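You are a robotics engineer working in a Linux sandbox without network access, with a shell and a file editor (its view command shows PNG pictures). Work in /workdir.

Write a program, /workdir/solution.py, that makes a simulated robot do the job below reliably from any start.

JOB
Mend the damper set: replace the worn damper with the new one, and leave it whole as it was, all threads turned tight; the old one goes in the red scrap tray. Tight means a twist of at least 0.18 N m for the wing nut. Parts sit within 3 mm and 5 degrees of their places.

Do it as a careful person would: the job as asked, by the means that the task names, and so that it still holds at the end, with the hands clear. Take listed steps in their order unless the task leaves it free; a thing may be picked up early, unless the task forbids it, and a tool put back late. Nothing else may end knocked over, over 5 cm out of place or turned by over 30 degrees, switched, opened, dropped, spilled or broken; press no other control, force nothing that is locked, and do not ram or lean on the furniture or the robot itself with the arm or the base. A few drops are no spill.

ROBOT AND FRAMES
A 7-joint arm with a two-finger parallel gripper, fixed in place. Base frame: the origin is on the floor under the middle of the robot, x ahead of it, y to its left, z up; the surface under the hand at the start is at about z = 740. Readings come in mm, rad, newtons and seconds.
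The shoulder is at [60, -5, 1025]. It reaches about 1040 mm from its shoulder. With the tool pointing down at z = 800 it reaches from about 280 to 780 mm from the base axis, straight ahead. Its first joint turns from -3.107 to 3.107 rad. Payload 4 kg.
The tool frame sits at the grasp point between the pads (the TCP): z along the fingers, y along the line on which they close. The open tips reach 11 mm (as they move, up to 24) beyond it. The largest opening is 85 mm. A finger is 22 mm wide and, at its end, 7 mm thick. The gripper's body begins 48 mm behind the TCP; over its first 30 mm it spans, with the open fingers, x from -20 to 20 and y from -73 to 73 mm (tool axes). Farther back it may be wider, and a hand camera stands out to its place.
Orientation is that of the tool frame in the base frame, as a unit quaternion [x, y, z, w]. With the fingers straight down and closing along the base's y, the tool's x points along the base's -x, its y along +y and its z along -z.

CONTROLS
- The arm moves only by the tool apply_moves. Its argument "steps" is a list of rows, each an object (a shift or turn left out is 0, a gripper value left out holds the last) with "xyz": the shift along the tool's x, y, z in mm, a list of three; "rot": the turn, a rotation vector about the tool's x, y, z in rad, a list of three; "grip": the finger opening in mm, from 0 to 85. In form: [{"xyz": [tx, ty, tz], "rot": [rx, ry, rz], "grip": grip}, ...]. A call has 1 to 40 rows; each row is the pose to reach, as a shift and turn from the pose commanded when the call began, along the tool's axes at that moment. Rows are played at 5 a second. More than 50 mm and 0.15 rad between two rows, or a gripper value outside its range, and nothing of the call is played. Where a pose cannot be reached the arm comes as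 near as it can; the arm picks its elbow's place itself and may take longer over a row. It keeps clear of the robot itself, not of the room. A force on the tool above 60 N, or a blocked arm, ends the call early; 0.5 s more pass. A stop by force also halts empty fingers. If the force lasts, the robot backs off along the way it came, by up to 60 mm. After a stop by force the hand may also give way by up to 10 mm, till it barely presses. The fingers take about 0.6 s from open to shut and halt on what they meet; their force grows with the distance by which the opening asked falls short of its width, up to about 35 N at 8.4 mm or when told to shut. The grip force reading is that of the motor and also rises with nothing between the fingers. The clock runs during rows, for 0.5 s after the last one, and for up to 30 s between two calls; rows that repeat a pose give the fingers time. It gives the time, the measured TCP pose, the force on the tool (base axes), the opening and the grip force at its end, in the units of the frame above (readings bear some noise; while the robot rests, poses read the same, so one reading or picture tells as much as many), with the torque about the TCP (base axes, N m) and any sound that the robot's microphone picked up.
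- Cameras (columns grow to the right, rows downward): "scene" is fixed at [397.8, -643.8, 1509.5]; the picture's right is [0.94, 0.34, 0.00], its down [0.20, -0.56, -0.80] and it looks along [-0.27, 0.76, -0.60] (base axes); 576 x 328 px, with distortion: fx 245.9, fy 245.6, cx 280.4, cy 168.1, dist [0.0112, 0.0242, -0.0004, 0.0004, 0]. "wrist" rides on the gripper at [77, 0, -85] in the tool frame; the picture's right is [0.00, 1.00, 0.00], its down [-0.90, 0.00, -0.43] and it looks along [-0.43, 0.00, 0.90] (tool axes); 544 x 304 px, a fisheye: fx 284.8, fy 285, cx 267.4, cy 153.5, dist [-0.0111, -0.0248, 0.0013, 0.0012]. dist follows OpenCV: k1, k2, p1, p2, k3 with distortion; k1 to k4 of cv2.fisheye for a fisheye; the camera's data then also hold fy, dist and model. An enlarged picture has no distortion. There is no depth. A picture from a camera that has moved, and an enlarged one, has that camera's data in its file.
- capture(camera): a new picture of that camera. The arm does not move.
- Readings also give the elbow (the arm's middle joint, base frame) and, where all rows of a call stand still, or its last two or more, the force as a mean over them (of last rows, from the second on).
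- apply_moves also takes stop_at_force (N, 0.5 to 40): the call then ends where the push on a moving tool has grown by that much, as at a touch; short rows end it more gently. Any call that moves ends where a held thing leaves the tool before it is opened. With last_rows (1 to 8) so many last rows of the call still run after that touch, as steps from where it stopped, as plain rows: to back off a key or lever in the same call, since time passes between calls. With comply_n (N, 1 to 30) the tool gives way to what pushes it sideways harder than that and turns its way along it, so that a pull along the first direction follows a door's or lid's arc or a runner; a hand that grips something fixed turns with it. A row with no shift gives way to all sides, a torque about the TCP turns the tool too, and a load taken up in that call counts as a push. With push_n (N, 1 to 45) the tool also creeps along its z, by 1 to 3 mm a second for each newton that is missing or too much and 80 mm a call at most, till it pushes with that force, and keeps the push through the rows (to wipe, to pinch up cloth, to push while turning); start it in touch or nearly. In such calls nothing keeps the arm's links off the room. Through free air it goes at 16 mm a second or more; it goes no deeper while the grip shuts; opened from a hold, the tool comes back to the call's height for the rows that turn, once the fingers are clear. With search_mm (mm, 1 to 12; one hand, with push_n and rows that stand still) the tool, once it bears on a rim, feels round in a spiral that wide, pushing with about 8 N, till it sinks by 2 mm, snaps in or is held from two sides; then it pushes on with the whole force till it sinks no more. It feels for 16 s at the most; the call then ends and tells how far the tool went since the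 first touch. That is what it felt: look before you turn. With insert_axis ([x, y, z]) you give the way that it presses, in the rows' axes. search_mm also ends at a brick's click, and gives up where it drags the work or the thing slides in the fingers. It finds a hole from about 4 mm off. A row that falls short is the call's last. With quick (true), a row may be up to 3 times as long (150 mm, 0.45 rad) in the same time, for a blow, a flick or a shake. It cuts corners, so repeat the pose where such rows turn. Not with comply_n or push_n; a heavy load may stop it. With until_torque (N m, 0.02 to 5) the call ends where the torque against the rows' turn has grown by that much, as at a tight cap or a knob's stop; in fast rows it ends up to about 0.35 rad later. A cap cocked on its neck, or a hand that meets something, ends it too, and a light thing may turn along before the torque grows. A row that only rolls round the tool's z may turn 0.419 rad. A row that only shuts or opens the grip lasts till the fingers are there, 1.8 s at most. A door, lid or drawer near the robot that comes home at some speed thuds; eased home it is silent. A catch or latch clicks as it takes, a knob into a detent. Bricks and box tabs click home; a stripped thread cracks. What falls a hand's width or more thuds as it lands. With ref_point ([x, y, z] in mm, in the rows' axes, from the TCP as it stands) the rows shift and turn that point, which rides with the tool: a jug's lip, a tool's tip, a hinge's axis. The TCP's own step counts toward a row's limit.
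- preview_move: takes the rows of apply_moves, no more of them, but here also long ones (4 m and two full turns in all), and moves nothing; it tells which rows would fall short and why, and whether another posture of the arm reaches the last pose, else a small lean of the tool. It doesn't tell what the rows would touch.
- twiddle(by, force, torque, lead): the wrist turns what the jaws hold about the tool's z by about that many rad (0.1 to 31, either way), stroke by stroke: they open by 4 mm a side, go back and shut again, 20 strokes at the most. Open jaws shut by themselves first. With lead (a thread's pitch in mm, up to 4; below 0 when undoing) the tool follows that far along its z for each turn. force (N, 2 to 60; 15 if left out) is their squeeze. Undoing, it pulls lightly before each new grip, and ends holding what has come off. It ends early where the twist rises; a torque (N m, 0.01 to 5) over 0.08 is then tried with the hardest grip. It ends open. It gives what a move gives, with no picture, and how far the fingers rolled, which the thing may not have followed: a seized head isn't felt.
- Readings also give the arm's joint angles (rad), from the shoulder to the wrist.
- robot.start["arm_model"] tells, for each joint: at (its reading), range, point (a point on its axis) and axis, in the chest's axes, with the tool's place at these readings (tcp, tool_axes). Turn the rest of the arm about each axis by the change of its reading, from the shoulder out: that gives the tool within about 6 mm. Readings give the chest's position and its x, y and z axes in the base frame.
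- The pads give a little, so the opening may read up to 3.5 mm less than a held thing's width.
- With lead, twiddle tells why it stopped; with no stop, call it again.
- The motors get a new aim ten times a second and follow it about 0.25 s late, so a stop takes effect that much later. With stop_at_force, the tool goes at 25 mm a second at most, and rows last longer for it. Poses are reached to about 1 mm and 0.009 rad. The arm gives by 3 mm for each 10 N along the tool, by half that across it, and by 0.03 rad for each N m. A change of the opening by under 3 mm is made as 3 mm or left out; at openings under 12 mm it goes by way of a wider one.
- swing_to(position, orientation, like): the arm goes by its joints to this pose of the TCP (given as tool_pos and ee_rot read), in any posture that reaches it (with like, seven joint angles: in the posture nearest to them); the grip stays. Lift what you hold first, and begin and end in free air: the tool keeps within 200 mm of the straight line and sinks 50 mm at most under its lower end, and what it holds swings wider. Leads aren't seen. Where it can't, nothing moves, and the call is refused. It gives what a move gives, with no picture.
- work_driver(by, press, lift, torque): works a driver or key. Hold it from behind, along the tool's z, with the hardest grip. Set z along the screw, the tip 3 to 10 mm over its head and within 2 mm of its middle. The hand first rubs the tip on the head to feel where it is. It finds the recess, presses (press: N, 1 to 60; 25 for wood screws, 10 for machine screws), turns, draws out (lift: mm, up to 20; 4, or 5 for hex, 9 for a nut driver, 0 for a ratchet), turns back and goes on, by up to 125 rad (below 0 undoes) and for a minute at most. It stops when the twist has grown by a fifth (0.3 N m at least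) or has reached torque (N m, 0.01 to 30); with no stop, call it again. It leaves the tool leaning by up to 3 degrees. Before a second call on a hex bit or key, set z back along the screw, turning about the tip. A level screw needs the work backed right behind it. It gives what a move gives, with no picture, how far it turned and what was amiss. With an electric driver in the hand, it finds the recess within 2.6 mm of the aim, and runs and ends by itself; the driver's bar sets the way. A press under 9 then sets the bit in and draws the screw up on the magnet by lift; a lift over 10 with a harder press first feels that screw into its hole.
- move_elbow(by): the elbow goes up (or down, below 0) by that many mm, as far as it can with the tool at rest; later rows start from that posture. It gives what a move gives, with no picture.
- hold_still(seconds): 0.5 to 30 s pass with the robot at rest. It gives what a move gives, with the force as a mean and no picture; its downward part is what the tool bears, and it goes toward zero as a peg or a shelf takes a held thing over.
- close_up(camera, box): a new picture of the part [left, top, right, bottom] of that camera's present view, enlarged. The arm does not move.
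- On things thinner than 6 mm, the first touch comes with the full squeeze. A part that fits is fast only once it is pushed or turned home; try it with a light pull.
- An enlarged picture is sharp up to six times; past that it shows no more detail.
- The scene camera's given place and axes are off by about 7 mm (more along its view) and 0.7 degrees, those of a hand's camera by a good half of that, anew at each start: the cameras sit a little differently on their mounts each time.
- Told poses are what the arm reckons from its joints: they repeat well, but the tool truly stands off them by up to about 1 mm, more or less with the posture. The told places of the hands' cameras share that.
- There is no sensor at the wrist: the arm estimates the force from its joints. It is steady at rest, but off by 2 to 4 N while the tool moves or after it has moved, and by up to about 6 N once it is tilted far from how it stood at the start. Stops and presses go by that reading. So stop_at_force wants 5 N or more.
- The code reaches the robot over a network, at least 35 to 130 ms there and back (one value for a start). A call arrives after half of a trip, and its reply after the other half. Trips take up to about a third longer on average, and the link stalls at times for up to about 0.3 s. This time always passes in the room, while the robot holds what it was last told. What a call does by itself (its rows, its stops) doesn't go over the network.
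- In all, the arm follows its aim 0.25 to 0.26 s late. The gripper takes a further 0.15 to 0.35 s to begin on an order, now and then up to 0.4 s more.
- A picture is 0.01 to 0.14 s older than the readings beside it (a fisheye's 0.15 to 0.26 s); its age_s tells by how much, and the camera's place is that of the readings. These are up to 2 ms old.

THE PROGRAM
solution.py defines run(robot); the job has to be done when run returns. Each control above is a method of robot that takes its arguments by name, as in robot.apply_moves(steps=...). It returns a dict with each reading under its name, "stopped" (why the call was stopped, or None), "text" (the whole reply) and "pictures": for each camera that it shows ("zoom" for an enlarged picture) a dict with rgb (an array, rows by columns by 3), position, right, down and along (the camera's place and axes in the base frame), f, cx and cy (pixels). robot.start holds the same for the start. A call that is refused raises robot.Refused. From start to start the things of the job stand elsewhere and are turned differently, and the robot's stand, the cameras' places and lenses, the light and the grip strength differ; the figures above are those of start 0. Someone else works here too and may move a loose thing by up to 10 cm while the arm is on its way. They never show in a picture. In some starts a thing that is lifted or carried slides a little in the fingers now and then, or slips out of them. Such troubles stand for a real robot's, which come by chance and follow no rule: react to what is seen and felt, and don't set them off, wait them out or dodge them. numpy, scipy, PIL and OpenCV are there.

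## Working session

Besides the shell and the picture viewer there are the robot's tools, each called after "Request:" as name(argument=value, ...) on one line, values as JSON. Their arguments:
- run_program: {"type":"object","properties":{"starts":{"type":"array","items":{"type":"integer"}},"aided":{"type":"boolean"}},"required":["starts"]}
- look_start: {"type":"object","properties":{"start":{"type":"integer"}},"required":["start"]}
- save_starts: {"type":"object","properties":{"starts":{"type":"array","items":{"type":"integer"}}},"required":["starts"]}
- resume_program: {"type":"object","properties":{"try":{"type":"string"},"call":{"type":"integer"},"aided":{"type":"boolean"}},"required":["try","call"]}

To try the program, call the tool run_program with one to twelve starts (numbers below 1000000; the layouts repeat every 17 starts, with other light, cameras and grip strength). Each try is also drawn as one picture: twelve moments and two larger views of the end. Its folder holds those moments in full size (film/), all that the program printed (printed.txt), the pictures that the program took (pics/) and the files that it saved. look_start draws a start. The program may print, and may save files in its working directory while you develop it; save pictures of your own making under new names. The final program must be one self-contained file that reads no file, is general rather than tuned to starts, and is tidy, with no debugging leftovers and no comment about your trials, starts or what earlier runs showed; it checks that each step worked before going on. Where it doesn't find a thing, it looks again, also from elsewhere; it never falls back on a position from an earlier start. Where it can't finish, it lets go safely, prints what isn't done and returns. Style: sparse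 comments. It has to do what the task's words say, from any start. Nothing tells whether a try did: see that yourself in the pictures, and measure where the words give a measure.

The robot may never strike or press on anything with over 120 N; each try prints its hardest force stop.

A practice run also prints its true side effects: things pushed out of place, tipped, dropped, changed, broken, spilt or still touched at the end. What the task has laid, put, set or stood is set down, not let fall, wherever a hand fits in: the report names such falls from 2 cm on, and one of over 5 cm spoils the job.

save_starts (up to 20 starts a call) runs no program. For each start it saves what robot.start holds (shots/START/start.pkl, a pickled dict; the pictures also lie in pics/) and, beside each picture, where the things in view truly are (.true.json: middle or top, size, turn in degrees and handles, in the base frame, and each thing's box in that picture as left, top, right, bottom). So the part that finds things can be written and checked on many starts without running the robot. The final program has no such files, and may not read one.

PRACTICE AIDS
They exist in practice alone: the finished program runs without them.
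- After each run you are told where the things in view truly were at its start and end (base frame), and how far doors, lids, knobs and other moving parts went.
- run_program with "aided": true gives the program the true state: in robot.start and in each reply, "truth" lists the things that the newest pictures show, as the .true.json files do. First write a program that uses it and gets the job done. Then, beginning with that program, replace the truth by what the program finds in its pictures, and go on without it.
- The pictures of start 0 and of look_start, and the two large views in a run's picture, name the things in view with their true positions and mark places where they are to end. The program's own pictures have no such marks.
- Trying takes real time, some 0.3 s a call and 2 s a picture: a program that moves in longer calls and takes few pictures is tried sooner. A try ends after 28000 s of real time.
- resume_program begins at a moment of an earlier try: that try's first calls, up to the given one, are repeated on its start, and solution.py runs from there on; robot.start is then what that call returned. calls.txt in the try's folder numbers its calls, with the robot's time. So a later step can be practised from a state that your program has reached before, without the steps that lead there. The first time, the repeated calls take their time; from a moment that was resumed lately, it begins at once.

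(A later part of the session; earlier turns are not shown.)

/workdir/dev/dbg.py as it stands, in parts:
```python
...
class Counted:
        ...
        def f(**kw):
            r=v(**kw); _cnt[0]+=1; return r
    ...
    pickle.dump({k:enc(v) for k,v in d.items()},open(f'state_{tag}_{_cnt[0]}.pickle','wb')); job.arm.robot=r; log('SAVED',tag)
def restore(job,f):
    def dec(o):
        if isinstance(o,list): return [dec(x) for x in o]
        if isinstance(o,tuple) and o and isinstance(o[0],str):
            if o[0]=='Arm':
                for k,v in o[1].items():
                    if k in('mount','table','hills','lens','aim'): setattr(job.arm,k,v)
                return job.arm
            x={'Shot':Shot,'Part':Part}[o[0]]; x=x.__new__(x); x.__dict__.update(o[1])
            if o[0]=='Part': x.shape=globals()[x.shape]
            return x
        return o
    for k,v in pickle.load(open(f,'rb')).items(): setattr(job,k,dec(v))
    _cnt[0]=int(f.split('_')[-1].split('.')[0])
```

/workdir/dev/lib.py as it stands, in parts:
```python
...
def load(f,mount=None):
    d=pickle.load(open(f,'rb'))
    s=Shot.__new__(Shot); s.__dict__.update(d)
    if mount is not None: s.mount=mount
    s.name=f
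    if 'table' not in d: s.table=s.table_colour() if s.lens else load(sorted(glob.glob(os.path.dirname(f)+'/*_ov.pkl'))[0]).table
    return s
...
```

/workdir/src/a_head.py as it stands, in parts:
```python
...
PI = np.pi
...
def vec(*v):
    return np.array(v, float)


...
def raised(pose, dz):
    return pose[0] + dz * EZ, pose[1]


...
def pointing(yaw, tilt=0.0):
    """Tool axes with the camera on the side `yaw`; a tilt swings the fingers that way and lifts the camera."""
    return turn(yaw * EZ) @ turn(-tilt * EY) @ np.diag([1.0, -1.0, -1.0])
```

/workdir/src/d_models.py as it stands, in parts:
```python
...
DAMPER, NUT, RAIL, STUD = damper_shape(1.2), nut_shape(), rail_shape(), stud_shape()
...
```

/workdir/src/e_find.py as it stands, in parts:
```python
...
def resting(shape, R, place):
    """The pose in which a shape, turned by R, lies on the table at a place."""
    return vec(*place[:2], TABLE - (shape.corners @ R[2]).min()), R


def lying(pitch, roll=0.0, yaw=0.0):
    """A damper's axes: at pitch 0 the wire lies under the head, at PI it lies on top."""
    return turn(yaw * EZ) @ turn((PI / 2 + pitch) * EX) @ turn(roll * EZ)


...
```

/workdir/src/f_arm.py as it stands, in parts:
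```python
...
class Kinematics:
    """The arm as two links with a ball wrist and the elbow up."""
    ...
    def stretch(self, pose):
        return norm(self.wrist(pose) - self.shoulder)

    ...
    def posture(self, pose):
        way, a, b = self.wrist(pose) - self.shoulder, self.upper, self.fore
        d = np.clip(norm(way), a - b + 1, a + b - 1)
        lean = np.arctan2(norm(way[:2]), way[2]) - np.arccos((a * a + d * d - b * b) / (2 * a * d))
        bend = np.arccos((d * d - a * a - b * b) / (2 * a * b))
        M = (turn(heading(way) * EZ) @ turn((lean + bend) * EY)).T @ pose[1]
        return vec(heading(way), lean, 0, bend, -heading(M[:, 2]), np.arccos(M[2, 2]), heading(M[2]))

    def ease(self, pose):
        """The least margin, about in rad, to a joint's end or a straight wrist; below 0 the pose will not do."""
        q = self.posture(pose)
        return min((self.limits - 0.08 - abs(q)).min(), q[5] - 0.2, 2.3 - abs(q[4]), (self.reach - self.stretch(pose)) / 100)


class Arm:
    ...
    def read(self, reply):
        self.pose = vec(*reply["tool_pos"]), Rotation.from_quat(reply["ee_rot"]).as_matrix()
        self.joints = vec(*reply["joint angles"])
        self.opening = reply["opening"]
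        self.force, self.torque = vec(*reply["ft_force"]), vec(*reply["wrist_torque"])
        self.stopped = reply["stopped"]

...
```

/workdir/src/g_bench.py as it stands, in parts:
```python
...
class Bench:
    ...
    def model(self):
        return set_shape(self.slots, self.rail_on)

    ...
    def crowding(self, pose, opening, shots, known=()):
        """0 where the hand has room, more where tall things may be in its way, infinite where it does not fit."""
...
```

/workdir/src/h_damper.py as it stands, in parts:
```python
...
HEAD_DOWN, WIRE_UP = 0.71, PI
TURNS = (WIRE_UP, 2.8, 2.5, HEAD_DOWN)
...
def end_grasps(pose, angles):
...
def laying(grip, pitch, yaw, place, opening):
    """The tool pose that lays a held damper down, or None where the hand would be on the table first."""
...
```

```bash
cd /workdir && tail -n +11 runs/015_start9/log.txt | cut -c1-260; ls runs/015_start9 | tr '\n' ' '
```

```text
[42 63s]   scan search<find_damper<ready_damper 13 [(0.96, array([647., -84.])), (0.47, array([680., -96.])), (0.44, array([612., -80.]))]
[53 80s]   scan measure_damper<find_damper<ready_damper 14 [(1.0, array([645., -81.]))]
[53 80s]   scan measure_damper<find_damper<ready_damper 15 [(0.9, array([645., -86.]))]
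[53 80s]   fit best:measure_damper<find_damper<ready_damper DAMPER [14, 15] 0.65 [649.18 -73.75 755.76] rv[ 18.9 115.7 117.9]
[63 99s] lower take<ready_damper<run left 0.0 p [647.8 -75.5 765.7] err [-0.6   0.33 -0.63] [ 0.09 -0.1   0.11] F [-0.9  0.2  2.1] T [ 0.06 -0.13 -0.06] g 65.9 q [-0.18  0.94  0.12  1.33 -0.39  0.89 -1.4 ] 
[65 101s] shut p [649.  -75.9 767.1] err [ 0.6  -0.07  0.77] [ 0.02 -0.01  0.12] F [-1.   0.1  1.5] T [ 0.11 -0.22  0.03] g 54.0 q [-0.18  0.94  0.12  1.33 -0.39  0.89 -1.4 ] 
[69 104s]   fit look_in_hand<ready_damper<run DAMPER [17] 0.61 [ 0.65  0.24 11.18] rv[-60.5 -60.3  74.8] d [ 0.45 -0.38 -0.36] [-0.24  1.22  0.02]
[75 119s] STOP play<line<lower stopped in row 10: the force on the tool changed by as much as was asked; the commanded pose now lies on the row's line, as far along as the tool got
[77 121s] lower lay<ready_damper<run left 6.4 p [ 346.7 -215.2  763.1] err [ 0.  -0.1 -0.1] [0. 0. 0.] F [-0.9  1.7  3.1] T [-0.27 -0.08 -0.09] g 54.0 q [-1.23  0.82 -0.35  1.94 -0.25  0.71  2.35] 
[79 123s] let go new damper [ 349.14 -209.78  753.71] rv[128.7 -25.5 -11.8]
[85 130s]   scan search<find_damper<ready_damper 18 [(0.99, array([ 351., -202.])), (0.48, array([ 318., -190.])), (0.47, array([ 382., -217.]))]
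[92 143s]   scan measure_damper<find_damper<ready_damper 19 [(1.0, array([ 351., -201.]))]
[92 143s]   scan measure_damper<find_damper<ready_damper 20 [(1.0, array([ 352., -205.]))]
[92 143s]   fit best:measure_damper<find_damper<ready_damper DAMPER [19, 20] 0.61 [ 348.67 -209.62  752.73] rv[129.9 -25.5 -12. ]
[100 158s] lower take<ready_damper<run left 0.0 p [ 353.7 -199.5  764.1] err [ 0.76 -0.05  1.02] [-0.17  0.03  0.03] F [-1.1  0.7  1.1] T [ 0.12 -0.1   0.27] g 65.9 q [0.1  0.92 0.09 2.07 0.98 0.86 0.24] 
[102 160s] shut p [ 352.8 -199.8  762.2] err [-0.14 -0.35 -0.88] [ 0.36 -0.1  -0.04] F [-1.2  0.3  0.2] T [ 0.1  -0.11  0.19] g 54.0 q [0.09 0.92 0.09 2.08 0.98 0.85 0.24] 
[106 164s]   fit look_in_hand<ready_damper<run DAMPER [22] 0.84 [ 0.37  0.09 14.14] rv[ 1.   2.1 90.7] d [ 0.51  0.08 -0.12] [-0.66  2.33  0.71]
[110 169s] STOP play<line<lower stopped in row 11: the force on the tool changed by as much as was asked; the commanded pose now lies on the row's line, as far along as the tool got
[112 171s] lower lay<ready_damper<run left 5.2 p [ 354.3 -199.2  762. ] err [0. 0. 0.] [0. 0. 0.] F [-0.7 -0.2  0.6] T [ 0.   -0.17  0.14] g 54.0 q [0.12 0.96 0.09 2.03 0.95 0.91 0.24] 
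[114 173s] let go new damper [ 350.05 -209.09  752.83] rv[128.8 -25.8 -12. ]
[120 181s]   scan search<find_damper<ready_damper 23 [(1.0, array([ 352., -202.])), (0.48, array([ 319., -190.])), (0.47, array([ 383., -218.]))]
[127 194s]   scan measure_damper<find_damper<ready_damper 24 [(1.0, array([ 352., -202.]))]
[127 194s]   scan measure_damper<find_damper<ready_damper 25 [(1.0, array([ 353., -206.]))]
[127 194s]   fit best:measure_damper<find_damper<ready_damper DAMPER [24, 25] 0.68 [ 349.34 -210.51  753.43] rv[126.8 -25.  -13.2]
[136 209s] lower take<ready_damper<run left 0.0 p [ 353.6 -200.5  762.8] err [-0.15 -0.13 -0.51] [-0.43 -0.21  0.11] F [-2.  -0.2  0.6] T [ 0.14 -0.21  0.18] g 65.9 q [ 0.02  0.93 -0.02  2.06  1.03  0.94  0.18] 
[138 212s] shut p [ 353.8 -200.8  763.9] err [ 0.05 -0.43  0.59] [0.18 0.07 0.19] F [-2.5 -0.2 -0.6] T [ 0.01 -0.26  0.22] g 54.4 q [ 0.01  0.92 -0.03  2.06  1.03  0.94  0.2 ] 
[142 215s]   fit look_in_hand<ready_damper<run DAMPER [27] 0.6 [ 1.12  0.08 14.87] rv[-3.  -1.6 91. ] d [ 0.43  0.29 -0.08] [-0.97  0.28  0.75]
[145 219s] STOP play<line<lower stopped in row 10: the force on the tool changed by as much as was asked; the commanded pose now lies on the row's line, as far along as the tool got
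[147 221s] lower lay<ready_damper<run left 6.7 p [ 353.6 -200.6  764.3] err [-0.1 -0.2  0. ] [ 0.05  0.04 -0.13] F [-1.9  0.   0. ] T [ 0.   -0.14  0.37] g 54.4 q [-0.02  0.9  -0.03  2.07  1.02  0.91  0.23] 
[149 223s] let go new damper [ 349.59 -209.59  753.18] rv[129.  -25.6 -11.9]
[155 232s]   scan search<find_damper<ready_damper 28 [(0.99, array([ 351., -202.])), (0.48, array([ 318., -193.])), (0.47, array([ 383., -219.]))]
[163 245s]   scan measure_damper<find_damper<ready_damper 29 [(1.0, array([ 353., -201.]))]
[163 245s]   scan measure_damper<find_damper<ready_damper 30 [(1.0, array([ 353., -207.]))]
[163 245s]   fit best:measure_damper<find_damper<ready_damper DAMPER [29, 30] 0.64 [ 349.8  -209.36  752.72] rv[130.  -25.5 -12. ]
[170 259s] lower take<ready_damper<run left 0.0 p [ 353.9 -199.5  762.9] err [-0.18 -0.29 -0.2 ] [-0.01 -0.16  0.28] F [-2.3  0.7  0.2] T [-0.01 -0.23  0.2 ] g 66.2 q [0.04 0.92 0.01 2.07 1.03 0.9  0.19] 
[172 262s] shut p [ 354.8 -199.5  763.1] err [ 0.72 -0.29 -0.  ] [-0.07  0.25 -0.26] F [-3.   1.2 -0.7] T [-0.23 -0.29  0.38] g 54.4 q [0.04 0.92 0.01 2.06 1.01 0.91 0.21] 
[176 265s]   fit look_in_hand<ready_damper<run DAMPER [32] 0.81 [ 0.41  0.01 14.87] rv[ 0.4  2.4 91.2] d [ 0.01  0.7  -0.27] [-0.9   1.64  1.19]
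[179 270s] STOP play<line<lower stopped in row 11: the force on the tool changed by as much as was asked; the commanded pose now lies on the row's line, as far along as the tool got
[181 272s] lower lay<ready_damper<run left 5.9 p [ 353.9 -198.7  762.5] err [ 0.  -0.1  0. ] [0. 0. 0.] F [-1.   0.6  0.1] T [-0.06  0.05  0.17] g 54.4 q [0.07 0.96 0.02 2.03 0.99 0.96 0.21] 
[183 274s] let go new damper [ 349.33 -209.07  752.87] rv[128.5 -25.5 -11.5]
[190 283s]   scan search<find_damper<ready_damper 33 [(0.99, array([ 351., -203.])), (0.48, array([ 318., -193.])), (0.47, array([ 382., -218.]))]
[198 296s]   scan measure_damper<find_damper<ready_damper 34 [(1.0, array([ 351., -202.]))]
[198 296s]   scan measure_damper<find_damper<ready_damper 35 [(1.0, array([ 352., -206.]))]
[198 296s]   fit best:measure_damper<find_damper<ready_damper DAMPER [34, 35] 0.63 [ 348.86 -210.67  753.71] rv[126.8 -24.9 -13.1]
[205 310s] lower take<ready_damper<run left 0.0 p [ 353.5 -199.5  764. ] err [0.07 0.55 1.04] [ 0.15 -0.08  0.34] F [-0.1  0.4  1. ] T [0.03 0.03 0.08] g 66.2 q [0.1  0.95 0.06 2.05 0.99 0.93 0.21] 
[207 313s] shut p [ 353.2 -199.6  763. ] err [-0.23  0.45  0.04] [-0.04 -0.07 -0.09] F [-0.2  0.4  0.3] T [0.03 0.01 0.07] g 54.0 q [0.1  0.96 0.06 2.04 0.98 0.93 0.21] 
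[211 316s]   fit look_in_hand<ready_damper<run DAMPER [37] 0.64 [ 0.27  0.09 15.08] rv[ 0.   0.  89.7] d [ 0.45 -0.31  0.01] [ 0.01  0.02 -0.18]
[214 321s] STOP play<line<lower stopped in row 10: the force on the tool changed by as much as was asked; the commanded pose now lies on the row's line, as far along as the tool got
[216 322s] lower lay<ready_damper<run left 6.5 p [ 353.6 -199.   763.1] err [ 0.  -0.1 -0.1] [0. 0. 0.] F [-1.7 -0.9  0.2] T [0.08 0.02 0.28] g 54.0 q [0.09 0.93 0.06 2.06 0.99 0.89 0.19] 
[218 324s] let go new damper [ 349.36 -209.43  753.05] rv[128.8 -25.6 -11.8]
[224 333s]   scan search<find_damper<ready_damper 38 [(0.99, array([ 351., -202.])), (0.48, array([ 318., -191.])), (0.47, array([ 382., -217.]))]
[233 347s]   scan measure_damper<find_damper<ready_damper 39 [(1.0, array([ 351., -200.]))]
[233 347s]   scan measure_damper<find_damper<ready_damper 40 [(0.99, array([ 352., -205.]))]
[233 347s]   fit best:measure_damper<find_damper<ready_damper DAMPER [39, 40] 0.7 [ 349.31 -208.63  752.84] rv[130.6 -25.9 -11.6]
[240 361s] lower take<ready_damper<run left 0.0 p [ 353.4 -198.4  763.6] err [-0.11  0.18  0.59] [ 0.04 -0.14 -0.12] F [-1.3  1.3  1.5] T [ 0.18 -0.18  0.22] g 65.9 q [0.11 0.91 0.12 2.08 0.96 0.83 0.25] 
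[242 364s] shut p [ 353.5 -198.4  763.6] err [-0.01  0.18  0.59] [0.13 0.15 0.2 ] F [-1.1  1.3  0.5] T [ 0.07 -0.09  0.2 ] g 54.0 q [0.11 0.91 0.12 2.08 0.96 0.83 0.26] 
[246 367s]   fit look_in_hand<ready_damper<run DAMPER [42] 0.83 [ 0.98  0.09 15.37] rv[ 1.3  1.2 90.4] d [ 0.56  0.01 -0.05] [0.01 1.62 0.13]
[249 372s] STOP play<line<lower stopped in row 11: the force on the tool changed by as much as was asked; the commanded pose now lies on the row's line, as far along as the tool got
[251 373s] lower lay<ready_damper<run left 6.1 p [ 353.8 -198.5  763.1] err [-0.2 -0.1  0. ] [-0.06  0.09 -0.03] F [-1.2 -0.6  0.1] T [-0.05 -0.08  0.16] g 54.0 q [0.15 0.95 0.13 2.05 0.95 0.87 0.24] 
[253 376s] let go new damper [ 349.57 -208.98  752.63] rv[128.8 -25.2 -11.8]
[259 384s]   scan search<find_damper<ready_damper 43 [(0.99, array([ 351., -203.])), (0.48, array([ 318., -192.])), (0.47, array([ 383., -218.]))]
[266 396s]   scan measure_damper<find_damper<ready_damper 44 [(1.0, array([ 351., -201.]))]
[266 396s]   scan measure_damper<find_damper<ready_damper 45 [(1.0, array([ 353., -206.]))]
[266 396s]   fit best:measure_damper<find_damper<ready_damper DAMPER [44, 45] 0.65 [ 349.26 -210.3   752.96] rv[130.3 -25.4 -11.6]
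[273 410s] lower take<ready_damper<run left 0.0 p [ 353.5 -200.1  762.6] err [ 0.06  0.08 -0.44] [-0.05 -0.07 -0.1 ] F [-1.2  0.   0.6] T [ 0.17 -0.09  0.25] g 65.9 q [ 0.02  0.92 -0.    2.07  1.04  0.91  0.18] 
[274 412s] shut p [ 353.5 -200.1  762.7] err [ 0.06  0.08 -0.34] [-0.05 -0.07 -0.1 ] F [-1.4 -0.1  0.6] T [ 0.2  -0.12  0.29] g 54.0 q [ 0.02  0.92 -0.    2.07  1.04  0.91  0.18] 
[278 416s]   fit look_in_hand<ready_damper<run DAMPER [47] 0.84 [ 0.34  0.09 14.71] rv[ 1.1  2.  90.5] d [ 0.56  0.11 -0.02] [-0.55  1.93  0.63]
[281 420s] STOP play<line<lower stopped in row 10: the force on the tool changed by as much as was asked; the commanded pose now lies on the row's line, as far along as the tool got
[283 422s] lower lay<ready_damper<run left 5.5 p [ 353.4 -199.1  762.2] err [-0.2 -0.1  0. ] [0.04 0.03 0.09] F [-0.6 -0.2  0.8] T [ 0.09 -0.1   0.16] g 54.0 q [0.06 0.96 0.01 2.04 1.01 0.96 0.18] 
[285 424s] let go new damper [ 349.03 -209.47  752.73] rv[128.6 -25.7 -11.7]
[286 425s] TROUBLE ready_damper<run the new damper does not come to lie right
001_first_shots.pkl 002_spot_set.pkl 003_spot_set.pkl 004_calibrate.pkl 005_calibrate.pkl 006_calibrate.pkl 007_calibrate.pkl 008_calibrate.pkl 009_survey.pkl 010_survey.pkl 011_survey.pkl 012_free_spot.pkl 013_search.pkl 014_look_round.pkl 015_look_round.pkl 016_measure_damper.pkl 017_look_in_hand.pkl 018_search.pkl 019_look_round.pkl 020_look_round.pkl 021_measure_damper.pkl 022_look_in_hand.pkl 023_search.pkl 024_look_round.pkl 025_look_round.pkl 026_measure_damper.pkl 027_look_in_hand.pkl 028_search.pkl 029_look_round.pkl 030_look_round.pkl 031_measure_damper.pkl 032_look_in_hand.pkl 033_search.pkl 034_look_round.pkl 035_look_round.pkl 036_measure_damper.pkl 037_look_in_hand.pkl 038_search.pkl 039_look_round.pkl 040_look_round.pkl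 041_measure_damper.pkl 042_look_in_hand.pkl 043_search.pkl 044_look_round.pkl 045_look_round.pkl 046_measure_damper.pkl 047_look_in_hand.pkl calls.txt film film.png fits.pickle log.txt pics printed.txt solution.py state_surveyed_35.pickle 
```

View /workdir/runs/015_start9/film.png

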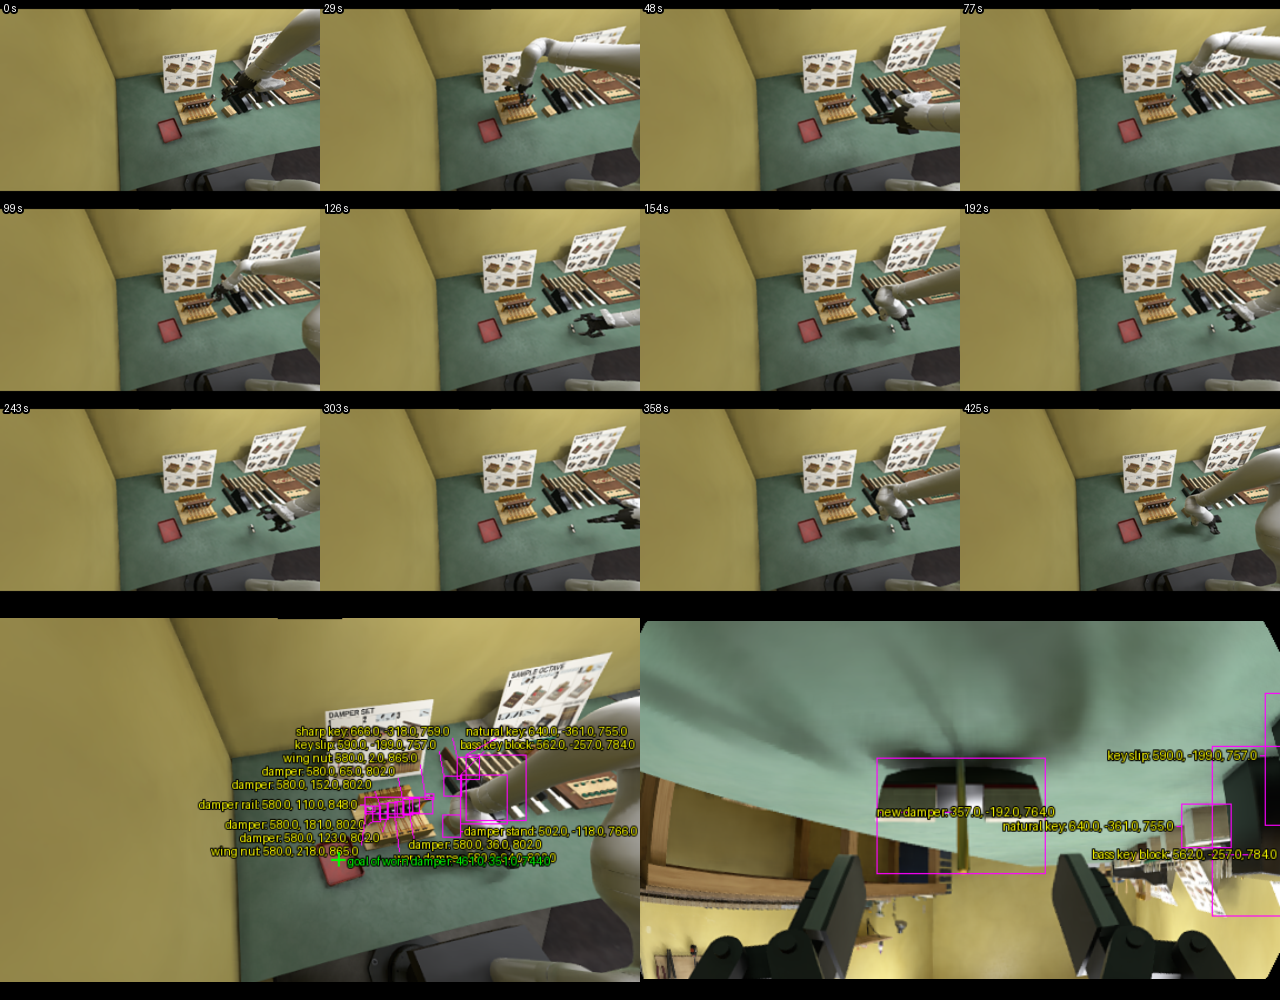

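```bash
cd /workdir && cat >> dev/lib.py <<'E'
class FakeRobot:
    def __init__(s,k): s.start=pickle.load(open(f'/workdir/shots/{k}/start.pkl','rb')); s.start.setdefault('stopped',None)
def offline(cls,k,f):
    src=open('/workdir/dev/dbg.py').read(); g=globals(); g['_cnt']=[0]
    exec(src[src.index('def restore'):],g)
    j=cls(FakeRobot(k)); restore(j,f); return j
def fits(d): return pickle.load(open(d+'/fits.pickle','rb'))
E
cat > /tmp/v.py <<'E'
exec(open('/workdir/dev/lib.py').read())
j=offline(DamperWork,9,'runs/015_start9/state_surveyed_35.pickle')
F={f[0]:f for f in fits('runs/015_start9')}
grip=F[106][4][0]; spot=vec(350,-210,740)
for pitch in TURNS:
    for yaw in np.arange(16)*PI/8:
        tool=laying(grip,pitch,yaw,spot,54)
        if tool is None: print(pitch,'none'); break
        after = resting(DAMPER, lying(HEAD_DOWN if pitch == HEAD_DOWN else WIRE_UP, 0, yaw), spot)
        again = [g for g in end_grasps(after, [PI if pitch == HEAD_DOWN else -0.55]) if pitch == HEAD_DOWN or g[1][2, 0] > 0]
        print(pitch,round(yaw,2),round(tool[1][2,2],2),j.crowding(raised(tool,2),66,j.overview),round(j.arm.model.ease(tool),2),[(j.crowding(raised(g,2),66,j.overview),round(j.arm.model.ease(g),2)) for g in again])
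E
python3 /tmp/v.py
```

```text
3.141592653589793 none
2.8 none
2.5 0.0 -0.63 inf 0.13 [(np.float64(0.0), np.float64(0.1))]
2.5 0.39 -0.63 inf 0.03 [(inf, np.float64(-0.17))]
2.5 0.79 -0.63 inf -0.11 [(inf, np.float64(-0.43))]
2.5 1.18 -0.63 inf -0.06 [(inf, np.float64(-0.39))]
2.5 1.57 -0.63 0.0 0.07 [(inf, np.float64(-0.11))]
2.5 1.96 -0.63 inf 0.15 [(inf, np.float64(0.01))]
2.5 2.36 -0.63 inf 0.13 [(inf, np.float64(-0.02))]
2.5 2.75 -0.63 inf -0.02 [(inf, np.float64(0.12))]
2.5 3.14 -0.63 0.0 0.06 [(inf, np.float64(0.12))]
2.5 3.53 -0.63 inf -0.21 [(inf, np.float64(0.04))]
2.5 3.93 -0.63 inf -0.47 [(inf, np.float64(-0.1))]
2.5 4.32 -0.63 inf -0.41 [(inf, np.float64(-0.07))]
2.5 4.71 -0.63 inf -0.13 [(np.float64(0.0), np.float64(0.06))]
2.5 5.11 -0.63 inf -0.05 [(inf, np.float64(0.13))]
2.5 5.5 -0.63 inf 0.03 [(inf, np.float64(0.1))]
2.5 5.89 -0.63 inf 0.14 [(inf, np.float64(-0.06))]
0.71 0.0 -0.63 0.0 0.12 [(np.float64(0.0), np.float64(0.09)), (np.float64(0.0), np.float64(0.1)), (inf, np.float64(0.03)), (inf, np.float64(0.03))]
0.71 0.39 -0.63 inf -0.19 [(inf, np.float64(-0.2)), (inf, np.float64(-0.2)), (inf, np.float64(-0.2)), (inf, np.float64(-0.2))]
0.71 0.79 -0.63 inf -0.46 [(inf, np.float64(-0.46)), (inf, np.float64(-0.46)), (inf, np.float64(-0.46)), (inf, np.float64(-0.46))]
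0.71 1.18 -0.63 inf -0.43 [(inf, np.float64(-0.41)), (inf, np.float64(-0.42)), (inf, np.float64(-0.41)), (inf, np.float64(-0.42))]
0.71 1.57 -0.63 inf -0.15 [(inf, np.float64(-0.14)), (inf, np.float64(-0.15)), (inf, np.float64(-0.14)), (inf, np.float64(-0.15))]
0.71 1.96 -0.63 inf 0.15 [(inf, np.float64(0.15)), (inf, np.float64(0.15)), (inf, np.float64(-0.06)), (inf, np.float64(-0.06))]
0.71 2.36 -0.63 inf 0.45 [(inf, np.float64(0.44)), (inf, np.float64(0.45)), (inf, np.float64(0.04)), (inf, np.float64(0.04))]
0.71 2.75 -0.63 inf 0.73 [(inf, np.float64(0.71)), (inf, np.float64(0.72)), (inf, np.float64(0.15)), (inf, np.float64(0.15))]
0.71 3.14 -0.63 inf 0.56 [(inf, np.float64(0.6)), (inf, np.float64(0.59)), (inf, np.float64(0.13)), (inf, np.float64(0.14))]
0.71 3.53 -0.63 inf 0.39 [(inf, np.float64(0.44)), (inf, np.float64(0.43)), (inf, np.float64(0.04)), (inf, np.float64(0.04))]
0.71 3.93 -0.63 inf 0.3 [(inf, np.float64(0.35)), (inf, np.float64(0.34)), (inf, np.float64(-0.1)), (inf, np.float64(-0.1))]
0.71 4.32 -0.63 inf 0.31 [(inf, np.float64(0.36)), (inf, np.float64(0.35)), (inf, np.float64(-0.07)), (inf, np.float64(-0.07))]
0.71 4.71 -0.63 inf 0.41 [(inf, np.float64(0.46)), (inf, np.float64(0.46)), (np.float64(0.13333333333333333), np.float64(0.06)), (np.float64(0.13333333333333333), np.float64(0.06))]
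0.71 5.11 -0.63 inf 0.58 [(inf, np.float64(0.63)), (inf, np.float64(0.63)), (np.float64(0.2), np.float64(0.15)), (np.float64(0.2), np.float64(0.15))]
0.71 5.5 -0.63 inf 0.7 [(inf, np.float64(0.66)), (inf, np.float64(0.67)), (np.float64(0.1), np.float64(0.14)), (np.float64(0.06666666666666667), np.float64(0.14))]
0.71 5.89 -0.63 0.0 0.42 [(np.float64(0.0), np.float64(0.39)), (np.float64(0.0), np.float64(0.39)), (inf, np.float64(-0.0)), (inf, np.float64(0.0))]
```

```bash
cd /workdir && cat > /tmp/v.py <<'E'
exec(open('/workdir/dev/lib.py').read())
m=Kinematics(FakeRobot(9).start); print(m.limits,m.hand,m.upper,m.fore)
for name,tilt,low in (('low41',0.86,1),('up37',0.93,0),('up30',1.05,0)):
    print(name, np.arange(0,13)*15)
    for r in (350,400,450,500,550,600,650,700):
        row=[]
        for d in np.arange(0,13)*PI/12:
            R=pointing(d,tilt) if not low else pointing(d+PI,-tilt)
            P=(vec(60+r,-5,760),R); q=m.posture(P)
            mar=np.r_[m.limits-0.08-abs(q),q[5]-.2,2.3-abs(q[4]),(m.reach-m.stretch(P))/100]
            row.append(f'{mar.min():5.2f}/{mar.argmin()}')
        print(r,' '.join(row))
E
python3 /tmp/v.py
```

```text
[3.05 2.2  3.05 2.53 3.05 2.04 3.05] 309.50027463638867 420.81314142977993 314.4940222007407
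low41 [  0  15  30  45  60  75  90 105 120 135 150 165 180]
350 -0.80/8 -0.39/3 -0.22/3 -0.03/3  0.16/3  0.35/3  0.52/3  0.69/3  0.68/5  0.56/5  0.47/5  0.42/5  0.40/5
400 -0.82/8 -0.38/8 -0.09/3  0.09/3  0.28/3  0.48/3  0.67/3  0.72/5  0.57/5  0.44/5  0.33/5  0.26/5  0.24/5
450 -0.82/8 -0.41/8  0.01/8  0.22/3  0.42/3  0.62/3  0.81/5  0.64/5  0.46/5  0.30/5  0.17/5  0.08/5  0.04/5
500 -0.83/8 -0.41/8  0.04/8  0.36/3  0.56/3  0.78/3  0.74/5  0.54/5  0.33/5  0.13/5 -0.07/5 -0.26/5 -0.32/5
550 -0.83/8 -0.39/8  0.09/8  0.51/3  0.70/7  0.88/7  0.67/5  0.43/5  0.16/5 -0.18/5 -0.35/9 -0.51/9 -0.56/9
600 -0.83/8 -0.35/8  0.16/8  0.57/7  0.72/7  0.83/5  0.58/5  0.28/9 -0.19/9 -0.56/9 -0.84/9 -1.01/9 -1.06/9
650 -0.83/8 -0.29/8  0.27/8  0.55/7  0.75/7  0.76/5  0.35/9 -0.19/9 -0.67/9 -1.05/9 -1.33/9 -1.51/9 -1.56/9
700 -0.82/8 -0.19/8  0.38/7  0.55/7  0.79/7  0.48/9 -0.12/9 -0.67/9 -1.15/9 -1.54/9 -1.83/9 -2.00/9 -2.06/9
up37 [  0  15  30  45  60  75  90 105 120 135 150 165 180]
350 -0.78/8 -0.39/3 -0.21/3 -0.02/3 -0.03/6 -0.08/6  0.06/6  0.11/6  0.12/6  0.08/6  0.02/6 -0.07/6 -0.16/6
400 -0.81/8 -0.32/8 -0.09/3  0.09/6 -0.15/6  0.05/6  0.17/6  0.21/6  0.20/6  0.15/6  0.06/6 -0.05/6 -0.16/6
450 -0.82/8 -0.38/8  0.04/8 -0.09/6 -0.00/6  0.18/6  0.28/6  0.31/6  0.29/6  0.21/5  0.06/5 -0.04/5 -0.16/6
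500 -0.83/8 -0.40/8 -0.05/6 -0.08/6  0.15/6  0.31/6  0.39/6  0.41/6  0.25/5  0.02/5 -0.24/5 -0.36/5 -0.37/5
550 -0.83/8 -0.39/8 -0.14/6  0.08/6  0.30/6  0.44/6  0.51/6  0.36/5  0.06/5 -0.23/5 -0.49/9 -0.66/9 -0.71/9
600 -0.83/8 -0.37/8  0.01/6  0.24/6  0.45/6  0.58/6  0.52/5  0.18/9 -0.30/9 -0.69/9 -0.98/9 -1.16/9 -1.21/9
650 -0.83/8 -0.33/8  0.16/6  0.42/6  0.61/6  0.72/5  0.29/9 -0.28/9 -0.78/9 -1.18/9 -1.47/9 -1.65/9 -1.71/9
700 -0.83/8 -0.27/8  0.30/8  0.60/6  0.78/6  0.45/9 -0.18/9 -0.76/9 -1.26/9 -1.67/9 -1.97/9 -2.15/9 -2.21/9
up30 [  0  15  30  45  60  75  90 105 120 135 150 165 180]
350 -0.77/5 -0.36/3 -0.18/3  0.02/3  0.01/6 -0.11/6  0.03/6  0.09/6  0.11/6  0.08/6  0.02/6 -0.07/6 -0.16/6
400 -0.80/8 -0.24/3 -0.08/3  0.12/3 -0.12/6  0.00/6  0.13/6  0.19/6  0.19/6  0.15/6  0.07/6 -0.04/6 -0.16/6
450 -0.82/8 -0.30/8  0.04/3 -0.01/6 -0.07/6  0.12/6  0.24/6  0.29/6  0.25/5  0.06/5 -0.12/5 -0.27/5 -0.33/5
500 -0.82/8 -0.36/8  0.04/6 -0.16/6  0.07/6  0.25/6  0.36/6  0.35/5  0.11/5 -0.19/5 -0.38/5 -0.44/5 -0.46/9
550 -0.83/8 -0.38/8 -0.10/6 -0.02/6  0.21/6  0.38/6  0.48/6  0.23/5 -0.15/5 -0.42/9 -0.72/9 -0.90/9 -0.95/9
600 -0.83/8 -0.38/8 -0.10/6  0.13/6  0.35/6  0.52/6  0.42/5  0.02/9 -0.49/9 -0.90/9 -1.21/9 -1.39/9 -1.45/9
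650 -0.83/8 -0.37/8  0.04/6  0.28/6  0.51/6  0.63/5  0.17/9 -0.44/9 -0.96/9 -1.39/9 -1.70/9 -1.88/9 -1.94/9
700 -0.83/8 -0.33/8  0.18/8  0.45/6  0.67/6  0.38/9 -0.29/9 -0.90/9 -1.44/9 -1.87/9 -2.19/9 -2.38/9 -2.44/9
```

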